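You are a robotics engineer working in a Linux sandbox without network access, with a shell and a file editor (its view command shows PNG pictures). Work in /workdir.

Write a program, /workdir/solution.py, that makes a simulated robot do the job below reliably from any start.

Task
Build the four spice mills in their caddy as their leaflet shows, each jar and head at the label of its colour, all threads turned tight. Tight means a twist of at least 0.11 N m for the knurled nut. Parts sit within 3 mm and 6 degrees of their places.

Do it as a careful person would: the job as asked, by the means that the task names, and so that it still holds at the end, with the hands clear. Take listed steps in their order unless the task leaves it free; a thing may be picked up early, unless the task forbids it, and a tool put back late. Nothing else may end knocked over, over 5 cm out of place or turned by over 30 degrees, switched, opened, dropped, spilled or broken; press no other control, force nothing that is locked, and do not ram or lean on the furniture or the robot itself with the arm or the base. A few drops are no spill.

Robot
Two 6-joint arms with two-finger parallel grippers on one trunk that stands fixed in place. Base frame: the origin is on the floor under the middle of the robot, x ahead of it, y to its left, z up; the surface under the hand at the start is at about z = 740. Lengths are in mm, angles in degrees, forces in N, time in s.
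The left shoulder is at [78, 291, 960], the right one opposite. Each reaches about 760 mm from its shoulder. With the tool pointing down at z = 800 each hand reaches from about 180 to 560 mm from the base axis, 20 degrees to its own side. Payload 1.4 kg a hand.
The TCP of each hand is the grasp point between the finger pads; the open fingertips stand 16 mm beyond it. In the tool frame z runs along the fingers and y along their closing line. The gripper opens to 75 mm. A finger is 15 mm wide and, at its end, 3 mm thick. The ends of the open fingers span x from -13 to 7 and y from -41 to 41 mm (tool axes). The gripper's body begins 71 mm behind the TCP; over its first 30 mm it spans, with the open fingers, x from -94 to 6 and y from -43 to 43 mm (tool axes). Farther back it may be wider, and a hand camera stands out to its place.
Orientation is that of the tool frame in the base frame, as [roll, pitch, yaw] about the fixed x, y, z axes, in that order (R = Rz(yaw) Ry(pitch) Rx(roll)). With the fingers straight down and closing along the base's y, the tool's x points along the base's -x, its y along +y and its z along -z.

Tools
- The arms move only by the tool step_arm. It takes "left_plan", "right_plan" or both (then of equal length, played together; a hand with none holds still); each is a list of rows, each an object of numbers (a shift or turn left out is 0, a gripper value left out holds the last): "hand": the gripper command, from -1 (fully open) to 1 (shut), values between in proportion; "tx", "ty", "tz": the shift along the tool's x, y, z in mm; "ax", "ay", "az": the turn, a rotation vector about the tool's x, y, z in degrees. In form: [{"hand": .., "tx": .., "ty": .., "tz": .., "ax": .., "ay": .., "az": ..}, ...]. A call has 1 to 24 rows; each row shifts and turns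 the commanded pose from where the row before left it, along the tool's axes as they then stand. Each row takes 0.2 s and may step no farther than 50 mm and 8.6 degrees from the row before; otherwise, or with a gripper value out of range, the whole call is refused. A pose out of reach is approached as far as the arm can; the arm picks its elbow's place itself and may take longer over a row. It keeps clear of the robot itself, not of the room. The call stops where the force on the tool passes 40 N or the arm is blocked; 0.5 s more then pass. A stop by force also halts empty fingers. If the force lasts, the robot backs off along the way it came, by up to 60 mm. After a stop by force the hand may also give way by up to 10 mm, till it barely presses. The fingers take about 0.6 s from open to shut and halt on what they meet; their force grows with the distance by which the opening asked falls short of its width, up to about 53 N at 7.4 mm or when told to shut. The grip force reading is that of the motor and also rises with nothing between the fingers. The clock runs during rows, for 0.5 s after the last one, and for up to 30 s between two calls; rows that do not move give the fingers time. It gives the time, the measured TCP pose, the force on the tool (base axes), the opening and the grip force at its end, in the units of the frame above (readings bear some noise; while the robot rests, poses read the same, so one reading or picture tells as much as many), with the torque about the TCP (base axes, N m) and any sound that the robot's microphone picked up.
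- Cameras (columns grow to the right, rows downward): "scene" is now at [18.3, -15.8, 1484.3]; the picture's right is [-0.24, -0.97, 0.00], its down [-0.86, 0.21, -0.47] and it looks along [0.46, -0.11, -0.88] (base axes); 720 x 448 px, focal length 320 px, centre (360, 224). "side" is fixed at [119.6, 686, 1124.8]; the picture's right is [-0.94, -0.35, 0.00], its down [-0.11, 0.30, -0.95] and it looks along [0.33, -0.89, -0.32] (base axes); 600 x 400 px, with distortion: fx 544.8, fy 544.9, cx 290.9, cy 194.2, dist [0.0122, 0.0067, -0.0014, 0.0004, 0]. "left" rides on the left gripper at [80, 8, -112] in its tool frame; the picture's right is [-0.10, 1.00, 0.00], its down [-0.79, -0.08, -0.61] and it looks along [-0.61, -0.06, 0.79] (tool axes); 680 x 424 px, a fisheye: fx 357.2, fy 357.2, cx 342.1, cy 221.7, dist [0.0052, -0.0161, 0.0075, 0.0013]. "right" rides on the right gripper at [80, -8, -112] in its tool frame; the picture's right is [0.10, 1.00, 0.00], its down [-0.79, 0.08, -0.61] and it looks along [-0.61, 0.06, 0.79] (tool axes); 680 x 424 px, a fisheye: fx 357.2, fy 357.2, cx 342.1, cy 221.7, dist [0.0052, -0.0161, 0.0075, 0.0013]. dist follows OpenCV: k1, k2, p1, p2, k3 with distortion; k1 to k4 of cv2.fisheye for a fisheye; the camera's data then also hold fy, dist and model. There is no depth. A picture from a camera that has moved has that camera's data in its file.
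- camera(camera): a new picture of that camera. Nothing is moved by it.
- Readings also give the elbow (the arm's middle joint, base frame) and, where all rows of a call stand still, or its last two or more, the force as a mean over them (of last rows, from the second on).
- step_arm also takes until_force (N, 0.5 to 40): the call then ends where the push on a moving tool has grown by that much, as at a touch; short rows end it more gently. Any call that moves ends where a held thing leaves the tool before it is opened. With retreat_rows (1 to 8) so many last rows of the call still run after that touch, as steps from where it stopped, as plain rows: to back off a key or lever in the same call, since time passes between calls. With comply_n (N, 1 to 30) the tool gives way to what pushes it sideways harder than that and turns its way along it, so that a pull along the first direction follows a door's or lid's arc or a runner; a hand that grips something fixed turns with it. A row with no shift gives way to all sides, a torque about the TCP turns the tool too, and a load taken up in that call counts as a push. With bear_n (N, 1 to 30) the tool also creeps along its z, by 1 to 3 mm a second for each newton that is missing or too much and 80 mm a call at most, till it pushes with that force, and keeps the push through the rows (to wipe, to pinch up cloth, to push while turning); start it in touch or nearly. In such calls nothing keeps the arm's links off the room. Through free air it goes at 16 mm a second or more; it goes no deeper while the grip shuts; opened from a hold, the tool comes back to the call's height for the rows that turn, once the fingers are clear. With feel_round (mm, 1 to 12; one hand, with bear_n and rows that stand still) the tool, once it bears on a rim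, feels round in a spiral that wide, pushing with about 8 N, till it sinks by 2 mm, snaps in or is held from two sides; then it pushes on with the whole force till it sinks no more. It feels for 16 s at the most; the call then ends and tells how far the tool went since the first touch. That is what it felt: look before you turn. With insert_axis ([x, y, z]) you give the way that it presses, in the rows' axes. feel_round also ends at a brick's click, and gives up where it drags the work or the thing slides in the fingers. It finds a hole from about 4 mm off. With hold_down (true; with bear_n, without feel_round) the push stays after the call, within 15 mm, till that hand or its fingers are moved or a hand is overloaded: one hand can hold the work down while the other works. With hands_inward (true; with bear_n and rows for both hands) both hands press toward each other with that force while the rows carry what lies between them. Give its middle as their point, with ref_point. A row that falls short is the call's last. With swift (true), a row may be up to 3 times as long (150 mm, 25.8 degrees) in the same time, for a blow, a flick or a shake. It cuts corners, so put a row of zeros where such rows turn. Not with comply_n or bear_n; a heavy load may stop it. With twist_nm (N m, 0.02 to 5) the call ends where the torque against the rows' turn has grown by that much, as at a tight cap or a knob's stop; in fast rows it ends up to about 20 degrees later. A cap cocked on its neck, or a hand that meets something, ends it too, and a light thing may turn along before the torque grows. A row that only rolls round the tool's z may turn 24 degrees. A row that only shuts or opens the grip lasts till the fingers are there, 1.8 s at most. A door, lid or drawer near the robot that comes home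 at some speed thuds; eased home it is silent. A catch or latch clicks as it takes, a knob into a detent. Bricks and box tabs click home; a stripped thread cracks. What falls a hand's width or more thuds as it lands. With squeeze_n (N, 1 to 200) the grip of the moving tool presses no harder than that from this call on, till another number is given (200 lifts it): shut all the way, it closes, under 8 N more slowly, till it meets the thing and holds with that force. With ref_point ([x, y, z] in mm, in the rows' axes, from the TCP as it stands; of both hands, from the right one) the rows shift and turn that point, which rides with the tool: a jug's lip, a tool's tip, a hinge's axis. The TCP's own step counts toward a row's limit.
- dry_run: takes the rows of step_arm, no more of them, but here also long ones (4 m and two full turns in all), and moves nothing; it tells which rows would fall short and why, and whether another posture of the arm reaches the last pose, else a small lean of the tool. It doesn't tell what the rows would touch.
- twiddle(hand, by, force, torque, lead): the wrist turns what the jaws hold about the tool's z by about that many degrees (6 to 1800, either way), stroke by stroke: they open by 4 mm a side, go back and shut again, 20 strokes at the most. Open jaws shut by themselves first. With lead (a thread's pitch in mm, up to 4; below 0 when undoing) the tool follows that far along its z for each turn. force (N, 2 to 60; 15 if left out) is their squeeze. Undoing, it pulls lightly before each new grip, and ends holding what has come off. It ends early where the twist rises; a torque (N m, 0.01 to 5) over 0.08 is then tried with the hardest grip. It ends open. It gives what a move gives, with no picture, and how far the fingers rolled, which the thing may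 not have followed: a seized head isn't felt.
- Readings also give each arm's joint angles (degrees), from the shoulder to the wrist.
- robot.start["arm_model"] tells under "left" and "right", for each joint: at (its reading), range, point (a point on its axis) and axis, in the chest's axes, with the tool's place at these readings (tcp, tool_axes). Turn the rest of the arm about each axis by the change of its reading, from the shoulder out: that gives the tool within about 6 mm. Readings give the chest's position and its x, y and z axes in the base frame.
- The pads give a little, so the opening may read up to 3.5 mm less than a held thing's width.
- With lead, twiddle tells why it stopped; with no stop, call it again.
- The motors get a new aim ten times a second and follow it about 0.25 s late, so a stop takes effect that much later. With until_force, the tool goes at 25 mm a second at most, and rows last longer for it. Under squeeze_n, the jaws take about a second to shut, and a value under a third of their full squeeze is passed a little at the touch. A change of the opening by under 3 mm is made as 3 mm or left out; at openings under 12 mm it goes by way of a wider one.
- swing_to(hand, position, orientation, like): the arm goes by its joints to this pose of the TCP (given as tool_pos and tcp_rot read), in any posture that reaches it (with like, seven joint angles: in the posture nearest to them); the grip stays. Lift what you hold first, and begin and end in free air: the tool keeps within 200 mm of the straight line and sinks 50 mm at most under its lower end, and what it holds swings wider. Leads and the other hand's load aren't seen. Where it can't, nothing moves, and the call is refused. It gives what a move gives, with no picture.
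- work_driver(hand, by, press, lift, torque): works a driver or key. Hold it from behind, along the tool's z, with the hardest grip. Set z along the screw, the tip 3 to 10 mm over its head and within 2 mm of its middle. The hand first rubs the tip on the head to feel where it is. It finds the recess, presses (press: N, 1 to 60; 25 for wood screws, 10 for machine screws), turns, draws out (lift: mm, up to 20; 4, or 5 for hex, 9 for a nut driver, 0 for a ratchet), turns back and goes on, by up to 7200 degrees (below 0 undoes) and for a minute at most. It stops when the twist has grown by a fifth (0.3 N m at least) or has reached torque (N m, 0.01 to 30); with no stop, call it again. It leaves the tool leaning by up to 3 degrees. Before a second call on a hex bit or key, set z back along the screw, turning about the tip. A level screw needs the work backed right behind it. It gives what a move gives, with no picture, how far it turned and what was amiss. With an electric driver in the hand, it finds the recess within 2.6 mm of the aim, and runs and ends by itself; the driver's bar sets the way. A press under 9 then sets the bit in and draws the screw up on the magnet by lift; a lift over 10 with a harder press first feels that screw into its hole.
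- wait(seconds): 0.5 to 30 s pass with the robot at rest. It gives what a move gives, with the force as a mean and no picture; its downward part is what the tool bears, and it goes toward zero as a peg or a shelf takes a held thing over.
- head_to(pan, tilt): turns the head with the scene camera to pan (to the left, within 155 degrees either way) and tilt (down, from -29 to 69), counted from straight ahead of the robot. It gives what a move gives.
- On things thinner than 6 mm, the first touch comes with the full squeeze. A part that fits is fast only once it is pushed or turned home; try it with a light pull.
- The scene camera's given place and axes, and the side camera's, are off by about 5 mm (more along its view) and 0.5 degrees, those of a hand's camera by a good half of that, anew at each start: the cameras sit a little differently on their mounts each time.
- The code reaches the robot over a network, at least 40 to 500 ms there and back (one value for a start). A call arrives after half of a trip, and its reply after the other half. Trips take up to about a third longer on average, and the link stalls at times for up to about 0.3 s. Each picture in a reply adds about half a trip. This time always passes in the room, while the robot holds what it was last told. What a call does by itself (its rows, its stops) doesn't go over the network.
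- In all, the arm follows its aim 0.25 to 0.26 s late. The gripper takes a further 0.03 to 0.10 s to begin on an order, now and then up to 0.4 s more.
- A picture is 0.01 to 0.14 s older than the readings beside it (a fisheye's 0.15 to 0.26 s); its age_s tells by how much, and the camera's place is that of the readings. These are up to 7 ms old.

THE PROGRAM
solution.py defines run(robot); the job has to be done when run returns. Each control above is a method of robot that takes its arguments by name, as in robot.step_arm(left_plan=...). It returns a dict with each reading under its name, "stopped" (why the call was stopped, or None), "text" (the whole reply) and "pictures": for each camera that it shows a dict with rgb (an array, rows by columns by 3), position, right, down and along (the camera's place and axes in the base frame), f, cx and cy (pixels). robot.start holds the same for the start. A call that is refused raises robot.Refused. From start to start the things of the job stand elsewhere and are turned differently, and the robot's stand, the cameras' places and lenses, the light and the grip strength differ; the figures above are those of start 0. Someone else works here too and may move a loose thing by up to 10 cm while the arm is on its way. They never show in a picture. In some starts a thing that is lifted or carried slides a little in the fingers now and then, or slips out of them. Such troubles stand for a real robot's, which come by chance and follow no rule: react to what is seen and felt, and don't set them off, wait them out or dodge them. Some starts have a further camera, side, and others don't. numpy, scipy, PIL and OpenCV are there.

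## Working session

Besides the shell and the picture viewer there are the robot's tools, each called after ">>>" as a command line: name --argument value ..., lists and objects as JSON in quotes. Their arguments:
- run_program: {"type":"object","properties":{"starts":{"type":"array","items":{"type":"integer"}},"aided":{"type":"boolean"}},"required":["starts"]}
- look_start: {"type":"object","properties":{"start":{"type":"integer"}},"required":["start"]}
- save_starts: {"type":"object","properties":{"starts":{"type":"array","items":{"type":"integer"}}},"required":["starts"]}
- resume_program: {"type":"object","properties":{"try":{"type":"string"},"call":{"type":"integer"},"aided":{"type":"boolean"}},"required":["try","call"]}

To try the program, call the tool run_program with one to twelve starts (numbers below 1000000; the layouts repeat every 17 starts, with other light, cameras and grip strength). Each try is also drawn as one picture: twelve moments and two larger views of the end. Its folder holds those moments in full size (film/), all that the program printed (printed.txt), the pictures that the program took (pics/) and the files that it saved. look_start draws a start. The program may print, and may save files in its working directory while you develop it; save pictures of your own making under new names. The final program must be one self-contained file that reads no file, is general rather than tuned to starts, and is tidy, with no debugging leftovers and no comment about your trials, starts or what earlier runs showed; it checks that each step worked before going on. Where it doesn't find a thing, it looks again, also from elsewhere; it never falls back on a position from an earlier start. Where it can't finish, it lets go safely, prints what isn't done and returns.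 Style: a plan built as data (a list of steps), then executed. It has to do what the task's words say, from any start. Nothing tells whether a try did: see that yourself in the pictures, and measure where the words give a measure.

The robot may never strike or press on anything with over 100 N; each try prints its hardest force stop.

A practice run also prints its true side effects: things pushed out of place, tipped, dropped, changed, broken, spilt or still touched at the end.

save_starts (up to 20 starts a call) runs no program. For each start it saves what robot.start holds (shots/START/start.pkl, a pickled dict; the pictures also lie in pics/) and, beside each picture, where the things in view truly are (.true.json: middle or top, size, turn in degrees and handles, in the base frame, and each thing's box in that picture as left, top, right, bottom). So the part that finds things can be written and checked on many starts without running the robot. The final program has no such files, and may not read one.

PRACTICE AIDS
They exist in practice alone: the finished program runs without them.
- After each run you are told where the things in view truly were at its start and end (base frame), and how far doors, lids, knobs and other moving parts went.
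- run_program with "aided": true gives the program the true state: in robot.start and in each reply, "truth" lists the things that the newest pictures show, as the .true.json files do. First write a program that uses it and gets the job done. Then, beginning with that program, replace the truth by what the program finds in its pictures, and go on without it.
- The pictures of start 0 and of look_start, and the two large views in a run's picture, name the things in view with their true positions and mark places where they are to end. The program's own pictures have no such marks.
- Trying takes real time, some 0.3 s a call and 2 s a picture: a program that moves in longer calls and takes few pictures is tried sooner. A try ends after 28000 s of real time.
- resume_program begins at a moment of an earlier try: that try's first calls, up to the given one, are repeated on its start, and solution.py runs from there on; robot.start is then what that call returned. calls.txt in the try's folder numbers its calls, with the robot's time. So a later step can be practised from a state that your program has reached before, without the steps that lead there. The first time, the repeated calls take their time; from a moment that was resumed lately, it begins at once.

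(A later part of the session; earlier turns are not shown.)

View /workdir/v/a.png

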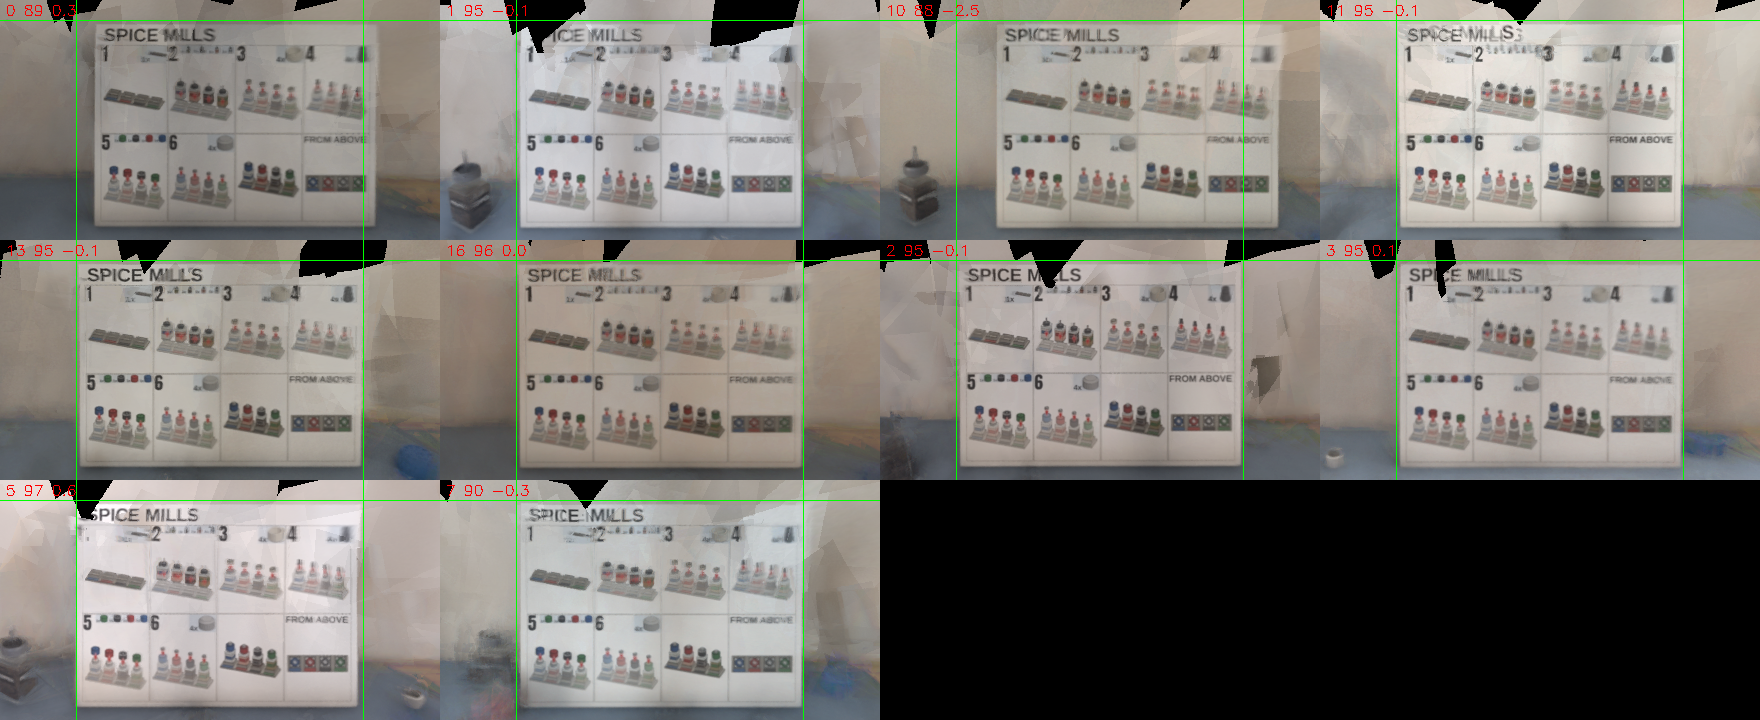

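```bash
cd /workdir; ls; ls src dev; cat build.sh; wc -l src/*; cat src/10_geom.py src/20_arm.py
```

```text
__pycache__
build.sh
dev
mont.py
pics
runs
shots
solution.py
src
start0
tab.py
v
dev:
an1.py
an3.py
b1.py
ba0.py
base0.py
c1.py
c2.py
c3.py
cal1.py
cal2.py
cal3.py
cal4.py
cal5.py
cam.py
d1.py
d2.py
d3.py
d4.py
d5.py
e1.py
e10.py
e11.py
e12.py
e13.py
e14.py
e15.py
e16.py
e2.py
e3.py
e4.py
e5.py
e6.py
e7.py
e8.py
e9.py
f1.py
f2.py
fit0.py
fr1.py
fr2.py
g1.py
g2.py
h1.py
h2.py
head.py
j1.py
j2.py
j3.py
j4.py
j5.py
kin.py
kin0.py
l1.py
l2.py
l3.py
lf.py
lg.sh
lib.py
m1.py
main.py
o1.py
o2.py
p1.py
p2.py
plot.py
s1.py
sm.py
sn.py
src_old
st1.py
t1.py
t2.py
t3.py
t4.py
t5.py
w1.py
w2.py
w3.py
w4.py
w5.py
z1.py
z2.py
z3.py
z4.py
z5.py

src:
10_geom.py
20_arm.py
30_calib.py
40_shapes.py
45_find.py
50_room.py
55_plan.py
60_job.py
70_skills.py
80_steps.py
#!/bin/bash
# build.sh [RUN CALL] : dev helpers + library + dev/main.py (resumes from runs/RUN/state_CALL.pkl if given)
cd /workdir; cat dev/head.py src/[1-8]*.py ${MAIN:-dev/main.py} > solution.py
if [ -n "$1" ]; then echo "RESUME = ('$1', $2)" >> solution.py; else echo "RESUME = None" >> solution.py; fi
python -m py_compile solution.py
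  127 src/10_geom.py
  248 src/20_arm.py
   87 src/30_calib.py
  100 src/40_shapes.py
  257 src/45_find.py
   80 src/50_room.py
  143 src/55_plan.py
  181 src/60_job.py
  315 src/70_skills.py
  244 src/80_steps.py
 1782 total
import itertools
from collections import namedtuple

import cv2
import numpy as np
from scipy import ndimage, sparse
from scipy.optimize import linear_sum_assignment
from scipy.spatial.transform import Rotation

DEG = np.pi / 180
UP = np.array([0.0, 0.0, 1.0])


# ---------------------------------------------------------------- geometry

def turn(vector):
    """Rotation matrices of rotation vectors (radians)."""
    vector = np.array(vector, float)
    return Rotation.from_rotvec(vector.reshape(-1, 3)).as_matrix().reshape(vector.shape + (3,))


def turn_of(matrix):
    return Rotation.from_matrix(matrix).as_rotvec()


def wrap(angle, period=2 * np.pi):
    return (angle + period / 2) % period - period / 2


def unit(v):
    return v / (np.linalg.norm(v, axis=-1, keepdims=True) + 1e-12)


def about_z(angle):
    return turn(np.multiply.outer(angle, UP))


def lattice(*axes):
    return np.stack(np.meshgrid(*axes, indexing="ij"), -1).reshape(-1, len(axes))


def span(half, step):
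    return np.arange(-int(half / step), int(half / step) + 1) * step


def attitude(yaw, lean=0.0):
    """Tool axes for fingers that point down, lean toward the heading `yaw` and close level."""
    yaw, lean = np.broadcast_arrays(yaw, lean)
    angles = np.stack([yaw, np.pi - lean], -1)
    return Rotation.from_euler("ZY", angles).as_matrix()


class Chain:
    """Kinematics of one arm, from the robot's own arm model."""

    SQUARE = np.radians([0, 0, 90, 90, 90, 0])

    def __init__(self, start, side):
        model = start["arm_model"][side]
        self.joints = [i for i, axis in enumerate(model["axis"]) if any(axis)]
        self.limits = np.radians(np.array(model["range"])[self.joints])
        self.zero = np.radians(np.array(model["at"])[self.joints])
        chest = np.array(start["chest position"], float)
        self.points = np.array(model["point"])[self.joints] + chest
        self.axes = unit(np.array(model["axis"])[self.joints])
        self.tcp = np.array(model["tcp"]) + chest
        self.tilt, self.shift = np.eye(3), np.zeros(3)
        self.tool = Rotation.from_matrix(np.array(model["tool_axes"]).T).as_matrix()
        tcp, tool, points, axes = self.frames(self.SQUARE)
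        self.tcp, self.tool, self.points, self.axes = tcp, tool.round(), points, axes.round()
        self.zero = self.SQUARE
        self.points[:, 1] = self.tcp[1] = points[0, 1]
        self.signs = self.axes.sum(1)
        wrist = np.array([points[5, 0], points[0, 1], points[4, 2]])
        self.wrist = self.tool.T @ (wrist - self.tcp)
        self.drop = points[3, 2] - wrist[2]

    def frames(self, q):
        """TCP, tool axes, joint points and joint axes at joint angles q."""
        steps = turn(self.axes * (q - self.zero)[:, None])
        rot, shift, points, axes = self.tilt, self.shift, [], []
        for point, axis, step in zip(self.points, self.axes, steps):
            points.append(rot @ point + shift)
            axes.append(rot @ axis)
            shift = shift + rot @ (point - step @ point)
            rot = rot @ step
        return rot @ self.tcp + shift, rot @ self.tool, np.array(points), np.array(axes)

    def pose(self, q):
        return self.frames(q)[:2]

    def jacobian(self, q):
        tcp, _, points, axes = self.frames(q)
        return np.vstack([np.cross(axes, tcp - points).T, axes.T])

    def solve(self, tcp, rot):
        """Joint angles for one pose or many; not a number where out of reach."""
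        base, shoulder, elbow, pitch = self.points[:4]
        tcp, rot = (tcp - self.shift) @ self.tilt, self.tilt.T @ rot
        wrist = tcp + rot @ self.wrist - base
        heading = np.arctan2(wrist[..., 1], wrist[..., 0])
        local = turn(-heading[..., None] * UP) @ rot @ self.tool.T
        bend = np.arctan2(local[..., 0, 2], local[..., 2, 2])
        sway = -np.arcsin(np.clip(local[..., 1, 2], -1, 1))
        roll = np.arctan2(local[..., 1, 0], local[..., 1, 1])
        out = np.hypot(wrist[..., 0], wrist[..., 1]) + self.drop * np.sin(bend) - (shoulder - base)[0]
        up = wrist[..., 2] + self.drop * np.cos(bend) - (shoulder - base)[2]
        upper, fore = np.linalg.norm(elbow - shoulder), np.linalg.norm(pitch - elbow)
        kink = np.arctan2((pitch - elbow)[0], (pitch - elbow)[2])
        with np.errstate(invalid="ignore"):
            fold = np.arccos((out ** 2 + up ** 2 - upper ** 2 - fore ** 2) / (2 * upper * fore))
        lift = np.arctan2(out, up) - np.arctan2(fore * np.sin(fold), upper + fore * np.cos(fold))
        angles = [heading, lift, fold - kink, wrap(bend - lift - fold + kink), sway, roll]
        return self.SQUARE + np.stack(angles, -1) * self.signs

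    def weight(self, q, load=0.0):
        """Torque (N m) that gravity puts on each joint, with `load` kg in the hand."""
        tcp, rot, points, axes = self.frames(q)
        wrist = tcp + rot @ self.wrist
        lumps = [((points[1] + points[2]) / 2, 1.4, 2), ((points[2] + points[3]) / 2, 1.0, 3),
                 ((points[3] + wrist) / 2, 0.45, 4), (wrist + 20 * rot[:, 2], 0.4, 5),
                 (wrist + rot @ [15, 0, 75], 0.7, 6), (tcp, load, 6)]
        lever = np.cross(axes, UP)
        torque = np.zeros(6)
        for place, mass, carried_by in lumps:
            torque[:carried_by] += 9.81e-3 * mass * ((place - points) * lever).sum(1)[:carried_by]
        return torque


# ---------------------------------------------------------------- cameras

def hand_pieces(width):
    """Corners (tool frame) of the convex pieces of the gripper that its camera sees."""
    finger = np.array([(4.5, 0, 16.5), (4.5, 3, 16.5), (-9, 0, 16.5), (-9, 3, 16.5), (-36, 0, -23), (4.5, 11, -12)])
    root = np.array([(4.5, 0, -12), (4.5, 11, -12), (-36, 0, -23), (4.5, 25, -50), (4.5, 28, -66), (4.5, 0, -66), (-75, 0, -56)])
    body = np.array([(x, y, z) for x in (-90, 5) for y in (-62, 62) for z in (-63, -110)], float)
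    return [(piece + [0, width / 2, 0]) * [1, side, 1] for piece in (finger, root) for side in (1, -1)] + [body]


class View:
    """A picture with its lens and the camera's place."""

    def __init__(self, picture, place=None, axes=None):
        self.rgb = picture["rgb"]
        self.focal = np.array([picture["f"], picture.get("fy", picture["f"])])
        self.centre = np.array([picture["cx"], picture["cy"]])
        self.fisheye = picture["dist"] if picture.get("model") == "fisheye" else None
        given = np.array([picture["right"], picture["down"], picture["along"]]).T
        self.place = np.array(picture["position"]) if place is None else place
        self.axes = Rotation.from_matrix(given).as_matrix() if axes is None else axes

    def bent(self, angle):
        k, square = self.fisheye, angle * angle
        return 1 + square * (k[0] + square * (k[1] + square * (k[2] + square * k[3])))

    def pixels(self, local):
        """Pixels of points given in the camera's axes."""
        if self.fisheye is None:
            return local[..., :2] / np.maximum(local[..., 2:], 1e-6) * self.focal + self.centre
        radius = np.hypot(local[..., 0], local[..., 1]) + 1e-9
        angle = np.arctan2(radius, local[..., 2])
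        return local[..., :2] * (angle * self.bent(angle) / radius)[..., None] * self.focal + self.centre

    def project(self, points):
        return self.pixels((np.asarray(points) - self.place) @ self.axes)

    def bearings(self, pixels):
        """Unit rays, in the camera's axes, through pixels."""
        flat = (np.asarray(pixels, float) - self.centre) / self.focal
        radius = np.linalg.norm(flat, axis=-1, keepdims=True) + 1e-12
        angle = np.arctan(radius) if self.fisheye is None else radius
        for _ in range(0 if self.fisheye is None else 5):
            angle = radius / self.bent(angle)
        return np.concatenate([flat * np.sin(angle) / radius, np.cos(angle)], -1)

    def edges(self):
        if not hasattr(self, "field"):
            self.field = edge_field(self.rgb)
        return self.field

    def clear(self):
        """Mask of the picture's part that the hand does not cover."""
        if not hasattr(self, "mask"):
            self.mask = np.zeros(self.rgb.shape[:2], np.uint8)
            self.mask[3:-3, 3:-3] = 255
            for piece in hand_pieces(self.width):
                corners = piece[:, None] + np.linspace(0, 1, 6)[:, None, None, None] * (piece - piece[:, None])
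                pixels = self.project(self.tcp + corners.reshape(-1, 3) @ self.tool.T)
                cv2.fillPoly(self.mask, [cv2.convexHull(pixels.round().astype(np.int32))], 0)
            self.mask = cv2.erode(self.mask, np.ones((7, 7), np.uint8))
        return self.mask

    def shows(self, pixels):
        return sample(self.clear(), pixels.reshape(-1, 1, 2) if pixels.ndim < 3 else pixels).reshape(pixels.shape[:-1]) > 127

    def on_level(self, pixels, height):
        rays = self.bearings(pixels) @ self.axes.T
        return self.place + rays * (height - self.place[2]) / rays[..., 2:]


# ---------------------------------------------------------------- arms

STRAIGHT = 13.8 * DEG


class Trouble(Exception):
    """A step went otherwise than planned."""


class Arm:
    """One arm, steered by where its hand truly is: offsets, sag, play and friction are allowed for."""

    STICK = np.radians([0.47, 1.4, 1.05, 1.22, 0.87, 0.73])
    DROOP = np.radians([0.0, -0.22, -0.2, 0.0, 0.0, 0.0])
    SAG = np.radians([0.0, 0.04, 0.07, 0.35, 0.52, 0.35])
    PLAY = np.radians([0.18, 0.1, 0.06, 0.08, 0.16, 0.1])
    PLAY_WIDTH = np.radians([0.1, 0.4, 0.4, 0.5, 0.4, 0.3])

    def __init__(self, robot, side):
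        self.robot, self.side = robot, side
        self.motors = Chain(robot.start, side)
        self.chain = Chain(robot.start, side)
        self.offsets = np.zeros(6)
        self.ahead, self.behind = self.DROOP + self.STICK, self.DROOP - self.STICK
        self.read(robot.start)
        self.command = self.q.copy()
        self.aim = self.reading
        outward = 1 if side == "left" else -1
        self.aside = np.array([260.0, 470 * outward, 1010]), attitude(0.3 * outward, 15 * DEG)
        camera = View(robot.start["pictures"][side])
        tcp, rot = self.reading
        self.mount = rot.T @ (camera.place - tcp), rot.T @ camera.axes

    def read(self, reply):
        self.reply = reply
        rot = Rotation.from_euler("xyz", reply[self.side + "_tcp_rot"], degrees=True).as_matrix()
        self.reading = np.array(reply[self.side + "_tool_pos"], float), rot
        self.q = self.motors.solve(*self.reading)
        self.width = reply[self.side + "_grip_width"]

    def yielding(self, q, lag):
        """How far the links stand from the motors' readings, apart from the fixed offsets."""
        return self.SAG * self.chain.weight(q) - self.PLAY * np.tanh(lag / self.PLAY_WIDTH)

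    def links(self):
        return self.q + self.offsets + self.yielding(self.q, self.command - self.q)

    def pose(self):
        return self.chain.pose(self.links())

    def look(self):
        tcp, rot = self.pose()
        picture = self.robot.camera(camera=self.side)["pictures"][self.side]
        view = View(picture, tcp + rot @ self.mount[0], rot @ self.mount[1])
        view.side, view.width, view.joints = self.side, self.width, self.links() - self.offsets
        view.tcp, view.tool = tcp, rot
        view.raw = self.q, self.command - self.q  #DEV
        return view

    def send(self, commands, hand=None, **options):
        """Play joint commands as rows of the tool, rounded as the robot rounds them."""
        rows, last = [], self.command
        for command in commands:
            (here, now), (there, then) = self.motors.pose(last), self.motors.pose(command)
            parts = int(max(np.linalg.norm(there - here) / 42, np.linalg.norm(turn_of(now.T @ then)) / DEG / 7.5)) + 1
            for share in np.arange(1, parts + 1) / parts:
                tcp, rot = self.motors.pose(last + (command - last) * share)
                place, axes = self.aim
                shift, swing = (axes.T @ (tcp - place)).round(1), (turn_of(axes.T @ rot) / DEG).round(2)
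                rows.append(dict(zip(("tx", "ty", "tz", "ax", "ay", "az"), [*shift.tolist(), *swing.tolist()])))
                self.aim = place + axes @ shift, axes @ turn(swing * DEG)
            last = command
        if hand is not None:
            rows[0]["hand"] = float(hand)
        self.command = last
        for first in range(0, len(rows), 24):
            self.read(self.robot.step_arm(**{self.side + "_plan": rows[first:first + 24]}, **options))
            why = self.reply["stopped"] or next((key for key in self.reply if "out of reach" in key), None)
            if why:
                note('STOP', self.reply['text'])  #DEV
                self.hold_still()
                raise Trouble(f"the {self.side} arm was stopped: {why}")

    def hold_still(self):
        """Make the pose that the motors read the commanded one."""
        self.command, self.aim = self.q.copy(), self.reading
        angles = Rotation.from_matrix(self.aim[1]).as_euler("xyz", degrees=True)
        try:
            self.read(self.robot.swing_to(hand=self.side, position=self.aim[0].tolist(), orientation=angles.tolist(),
                                          like=self.reply[self.side + "_joint angles"]))
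        except self.robot.Refused:
            pass

    def follow(self, path, hand=None, free=True, **options):
        """Draw the links along a path of true joint angles; in free air, learn how far each joint trails."""
        commands, last, lag, way = [], self.links(), self.command - self.q, np.zeros(6)
        for goal in path:
            moving = np.abs(goal - last) > 0.03 * DEG
            way = np.where(moving, np.sign(goal - last), way)
            lag = np.where(moving, np.where(way > 0, self.ahead, self.behind), lag)
            last = np.where(moving, goal, last)
            commands.append(last - self.offsets - self.yielding(last, lag) + lag)
        before = self.q, self.command  #DEV
        self.send(commands, hand, **options)
        DEV.setdefault('trace', []).append((self.side, DEV['calls'], *before, self.q, self.command, np.array(commands), way, lag, free, self.width))  #DEV
        if free:
            change = np.clip(self.command - self.q - lag, -0.6 * DEG, 0.6 * DEG) * np.abs(way)
            self.ahead = np.clip(self.ahead + change * np.where(way > 0, 0.5, 0.2), 0.2 * self.STICK, 2.2 * self.STICK)
            self.behind = np.clip(self.behind + change * np.where(way < 0, 0.5, 0.2), -2.2 * self.STICK, -0.2 * self.STICK)

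    def sweep(self, *goals, hand=None):
        """Go through true joint angles, all joints together, and ease into the last."""
        path = [self.links()]
        for goal in goals:
            count = int(np.abs(goal - path[-1]).max() / DEG / 5) + 1
            path += list(np.linspace(path[-1], goal, count + 1)[1:])
        before, end = path[-2:]
        self.follow(path[1:-1] + [end + (before - end) * share for share in (0.4, 0.12, 0, 0)], hand, free=False)

    def ranges(self):
        """The least and the greatest true joint angles that can be commanded with the elbow well bent."""
        low, high = self.chain.limits.T + self.offsets + np.array([[3], [-3]]) * DEG
        low[2] = STRAIGHT + self.offsets[2] + 12 * DEG
        return low, high

    def reaches(self, q, margin=3.0):
        low, high = self.ranges()
        return ((q > low + margin * DEG) & (q < high - margin * DEG)).all(-1)

    def joints_for(self, tcp, rot):
        q = self.chain.solve(tcp, rot)
        if not self.reaches(q, 0.0).all():
            raise Trouble(f"a pose lies out of the {self.side} arm's reach")
        return q

    def glide(self, tcp, rot, pace=8.0, free=True):
        """Go straight to a true pose, `pace` mm a row, and ease into it."""
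        here, now = self.pose()
        swing = turn_of(rot @ now.T)
        count = int(max(np.linalg.norm(tcp - here), np.linalg.norm(swing) * 150) / pace) + 1
        shares = np.r_[np.arange(1, count), count - 0.3, count, count][:, None] / count
        self.follow(self.joints_for(here + shares * (tcp - here), turn(shares * swing) @ now), free=free)

    def miss(self, place, rot, point):
        """How far a point of the tool is from a place (mm), and the tool from some axes (degrees)."""
        here, now = self.pose()
        return np.r_[place - here - now @ point, turn_of(rot @ now.T) / DEG]

    def steer(self, place, rot, point, free=True, pace=1.2):
        """One short move of a point of the tool to a place, by only those joints that are worth their jitter."""
        q, scale = self.links(), 1 / np.array([0.5, 0.5, 1.0, 1.2, 1.2, 2.0])
        error = self.miss(place, rot, point)
        slopes = self.chain.jacobian(q)
        slopes[:3] += np.cross(slopes[3:].T, self.pose()[1] @ point).T
        slopes[3:] /= DEG
        slopes, wanted, choices = slopes * scale[:, None], error * scale, []
        for used in lattice(*[(0, 1)] * 6)[1:]:
            step = np.linalg.lstsq(slopes * used, wanted, rcond=None)[0]
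            jitter = used * np.where(step * (self.command - self.q) > 0, 0.08, 0.17) * DEG
            choices.append((((wanted - slopes @ step) ** 2).sum() + ((slopes * jitter) ** 2).sum(), step))
        step = min(choices, key=lambda choice: choice[0])[1]
        count = int(np.linalg.norm(error[:3]) / pace) + 2
        self.follow(q + step * np.minimum(np.arange(1, count + 2) / count, 1)[:, None], free=free)

    def settle(self, place, rot, point, within=(0.7, 0.7, 1.2, 1.5, 1.5, 2.5), tries=4):
        for _ in range(tries):
            if (np.abs(self.miss(place, rot, point)) < within).all():
                break
            self.steer(place, rot, point)

    def open(self, width):
        self.send([self.command] * 2, hand=np.clip(1 - width / 37.5, -1, 1))

    def shut(self, force):
        self.send([self.command] * 2, hand=1, squeeze_n=force)
```

```bash
cd /workdir; cat src/30_calib.py src/40_shapes.py
```

```text
# ---------------------------------------------------------------- calibration

def matched_rays(views):
    """Rays (camera axes) of features that two views share, with the numbers of the two views."""
    finder = cv2.SIFT_create(1200, contrastThreshold=0.02, enable_precise_upscale=True)
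    features = []
    for view in views:
        points, codes = finder.detectAndCompute(cv2.cvtColor(view.rgb, cv2.COLOR_RGB2GRAY), view.clear())
        features.append((view.bearings([p.pt for p in points]), np.sqrt(codes / codes.sum(1, keepdims=True))))
    pairs, rays = [], []
    for i, (rays_i, codes_i) in enumerate(features):
        for j, (rays_j, codes_j) in enumerate(features[:i]):
            likeness = codes_i @ codes_j.T
            every, best = np.arange(len(codes_i)), likeness.argmax(1)
            top, mutual = likeness[every, best], likeness.argmax(0)[best] == every
            likeness[every, best] = 0
            ratio = (1 - top) / (1.001 - likeness.max(1))
            kept = [k for k in np.argsort(ratio)[:150] if ratio[k] < 0.55 and mutual[k]]
            if len(kept) >= 12:
                pairs += [(i, j)] * len(kept)
                rays += [(rays_i[k], rays_j[best[k]]) for k in kept]
    return np.array(pairs), np.array(rays)


def calibrate(arms, views):
    """Fit each arm's joint offsets, camera mount and base so that the rays of shared features meet; gives where."""
    pairs, rays = matched_rays(views)
    if len(pairs) < 500:
        raise Trouble("the hand cameras see too little to calibrate the arms")
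    doubts = [2 * DEG] * 6 + [3.0] * 3 + [0.3 * DEG] * 3 + [8.0] * 3 + [0.4 * DEG] * 2
    size = len(doubts)
    first = {side: size * k for k, side in enumerate(arms)}
    shared = size * len(arms)
    spread = np.r_[np.tile(doubts, len(arms)), np.tile([0.3] * 3 + [0.06 * DEG] * 3, len(views))]
    mounts = {side: arm.mount for side, arm in arms.items()}

    def camera(view, values):
        arm, (place, axes) = arms[view.side], mounts[view.side]
        arm.offsets = values[:6].copy()
        arm.mount = place + values[6:9], turn(values[9:12]) @ axes
        arm.chain.tilt = turn(np.r_[values[15:17], 0])
        arm.chain.shift = arm.chain.points[1] - arm.chain.tilt @ arm.chain.points[1] + values[12:15]
        view.tcp, view.tool = arm.chain.pose(view.joints + arm.offsets)
        return view.tcp + view.tool @ arm.mount[0], view.tool @ arm.mount[1]

    def miss(base, a, b):
        across_a, across_b = np.cross(base, a), np.cross(base, b)
        return 357 * (across_a * b).sum(1) / np.sqrt((across_a ** 2 + across_b ** 2).sum(1) + 1e-9)

    x = np.zeros(len(spread))
    nudges = np.diag([0.01] * 3 + [1e-5] * 3)
    for scale in (30, 20, 12, 8, 5, 3, 2, 1.5, 1, 0.8, 0.6, 0.6, 0.6, 0.6, 0.6, 0.6):
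        link = np.zeros((len(views), 6, len(x)))
        for k, view in enumerate(views):
            at, own = first[view.side], slice(shared + 6 * k, shared + 6 * k + 6)
            nudged = [camera(view, x[at:at + size] + step) for step in np.eye(size) * 1e-5]
            place, axes = camera(view, x[at:at + size])
            for n, (place2, axes2) in enumerate(nudged):
                link[k, :, at + n] = np.r_[place2 - place, turn_of(axes2 @ axes.T)] / 1e-5
            link[k, :, own] = np.eye(6) * (scale < 3)
            view.place, view.axes = place + x[own][:3], turn(x[own][3:]) @ axes
        places, axes = np.array([v.place for v in views]), np.array([v.axes for v in views])
        a, b = np.einsum("nkij,nkj->kni", axes[pairs], rays)
        base = places[pairs[:, 1]] - places[pairs[:, 0]]
        error = miss(base, a, b)
        slopes = [(miss(base - n[:3], a + np.cross(n[3:], a), b) - error) / n.sum() for n in nudges]
        slopes += [(miss(base + n[:3], a, b + np.cross(n[3:], b)) - error) / n.sum() for n in nudges]
        normal = np.cross(a, b)
        reach = (np.cross(base, b) * normal).sum(1) / (normal ** 2).sum(1)
        height = places[pairs[:, 0], 2] + reach * a[:, 2]
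        weight = ((reach > 80) & (reach < 1200) & (height > 600)) / (1 + (error / scale) ** 2) / scale
        slopes = np.array(slopes).T * weight[:, None]
        columns = (6 * pairs[:, :, None] + np.arange(6)).ravel()
        design = sparse.csr_matrix((slopes.ravel(), columns, 12 * np.arange(len(pairs) + 1)), (len(pairs), 6 * len(views)))
        link = link.reshape(-1, len(x))
        curvature = link.T @ ((design.T @ design) @ link) + np.diag(spread ** -2.0)
        x -= np.linalg.solve(curvature, link.T @ (design.T @ (error * weight)) + x / spread ** 2)
    agreeing = np.mean(np.abs(error) < 1)
    DEV.update(x=x, agreeing=agreeing, pairs=pairs, error=error, points=places[pairs[:, 0]] + reach[:, None] * a, cov=np.linalg.inv(curvature))  #DEV
    sides = np.array([view.side for view in views])[pairs]
    across = np.mean(np.abs(error[sides[:, 0] != sides[:, 1]]) < 1)
    note('calibration', round(agreeing, 2), round(across, 2), np.degrees(x[:6]), np.degrees(x[17:23]), x[34:].reshape(-1, 6)[:, :3].std(0))  #DEV
    if min(agreeing, across) < 0.25:
        raise Trouble("the arms could not be calibrated")
    return (places[pairs[:, 0]] + reach[:, None] * a)[np.abs(error) < 0.5]


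# ---------------------------------------------------------------- outlines

def circle(radius, height, count=48):
    angle = (np.arange(count) + 0.5) * 2 * np.pi / count
    outward = np.stack([np.cos(angle), np.sin(angle), 0 * angle], -1)
    return radius * outward + height * UP, outward


def rim(radius, height, facing=0, count=48, slope=0.0):
    """A level circle: all of it, or the part of a wall's foot that faces the eye; the wall is outer (1) or inner (-1)."""
    points, outward = circle(radius, height, count)

    def edge(eye):
        seen = (unit(eye - points) * (facing * outward + slope * UP)).sum(1) > (0.12 if facing else -1)
        return points[seen], np.cross(UP, outward)[seen]
    return edge


def flanks(foot, top, count=8):
    """The two side contours of a cone from foot to top, each given as radius and height."""
    share = (np.arange(count)[:, None] + 0.5) / count
    radius, height = ((1 - share) * foot + share * top).T
    slope = (top[0] - foot[0]) / (top[1] - foot[1])

    def edge(eye):
        cosine = (foot[0] + slope * (eye[2] - foot[1])) / (np.hypot(eye[0], eye[1]) + 1e-9)
        if abs(cosine) > 0.9:
            return np.zeros((2, 0, 3))
        angle = np.arctan2(eye[1], eye[0]) + np.repeat([1, -1], count) * np.arccos(cosine)
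        outward = np.stack([np.cos(angle), np.sin(angle), 0 * angle], -1)
        return np.tile(radius, 2)[:, None] * outward + np.tile(height, 2)[:, None] * UP, unit(slope * outward + UP)
    return edge


def line(start, end, normal=UP, count=8):
    """A straight edge of a face; it shows where the face does."""
    start, end = np.array(start, float), np.array(end, float)
    points = start + (np.arange(count)[:, None] + 0.5) / count * (end - start)

    def edge(eye):
        seen = unit(eye - points) @ normal > 0.15
        return points[seen], np.tile(unit(end - start), (seen.sum(), 1))
    return edge


def shifted(edge, shift):
    def moved(eye):
        points, tangents = edge(eye - shift)
        return points + shift, tangents
    return moved


def outline(edges, eye):
    points, tangents = zip(*(edge(eye) for edge in edges))
    return np.concatenate(points), np.concatenate(tangents)


def edge_field(rgb, blur=0.8, reach=2.5, floor=0.035):
    """Strength and doubled direction of the edges at each pixel, freed of their contrast."""
    image = cv2.GaussianBlur(np.sqrt(rgb.astype(np.float32) + 4), (0, 0), blur)
    across, down = (cv2.Scharr(image, -1, *order, scale=1 / 32) for order in ((1, 0), (0, 1)))
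    level = cv2.GaussianBlur((across ** 2 + down ** 2).sum(2), (0, 0), reach) + 3 * floor ** 2
    return np.dstack([(across ** 2 - down ** 2).sum(2), 2 * (across * down).sum(2)]) / level[..., None]


def sample(image, pixels):
    pixels = pixels.astype(np.float32)
    return cv2.remap(image, pixels[..., 0], pixels[..., 1], cv2.INTER_LINEAR)


class Match:
    """How well a thing's outline lies on the edges of some views, for poses near a given one."""

    def __init__(self, edges, views, place, axes=np.eye(3), hidden=None):
        self.terms, self.count = [], 0
        for view in views:
            points, tangents = outline(edges, (view.place - place) @ axes)
            if not len(points):
                continue
            world = place + points @ axes.T
            pixels = view.project(world)
            along = view.project(world + 0.1 * tangents @ axes.T) - pixels
            seen = view.shows(pixels) & (np.linalg.norm(along, axis=1) > 0.01)
            if hidden is not None:
                seen &= ~hidden(view, world)
            if seen.sum() > min(0.25 * len(points), 30):
                x, y = unit(along[seen]).T
                self.terms.append((view, points[seen], np.stack([y * y - x * x, -2 * x * y], -1)))
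                self.count += seen.sum()

    def each(self, places, axes):
        """Support of each point in each view, for a list of poses."""
        for view, points, direction in self.terms:
            world = places[:, None] + points @ np.swapaxes(axes, -1, -2)
            yield np.maximum((sample(view.edges(), view.project(world)) * direction).sum(-1), -0.3)

    def __call__(self, places, axes):
        return sum((support.sum(1) for support in self.each(places, axes)), np.zeros(len(places))) / max(self.count, 1)
```

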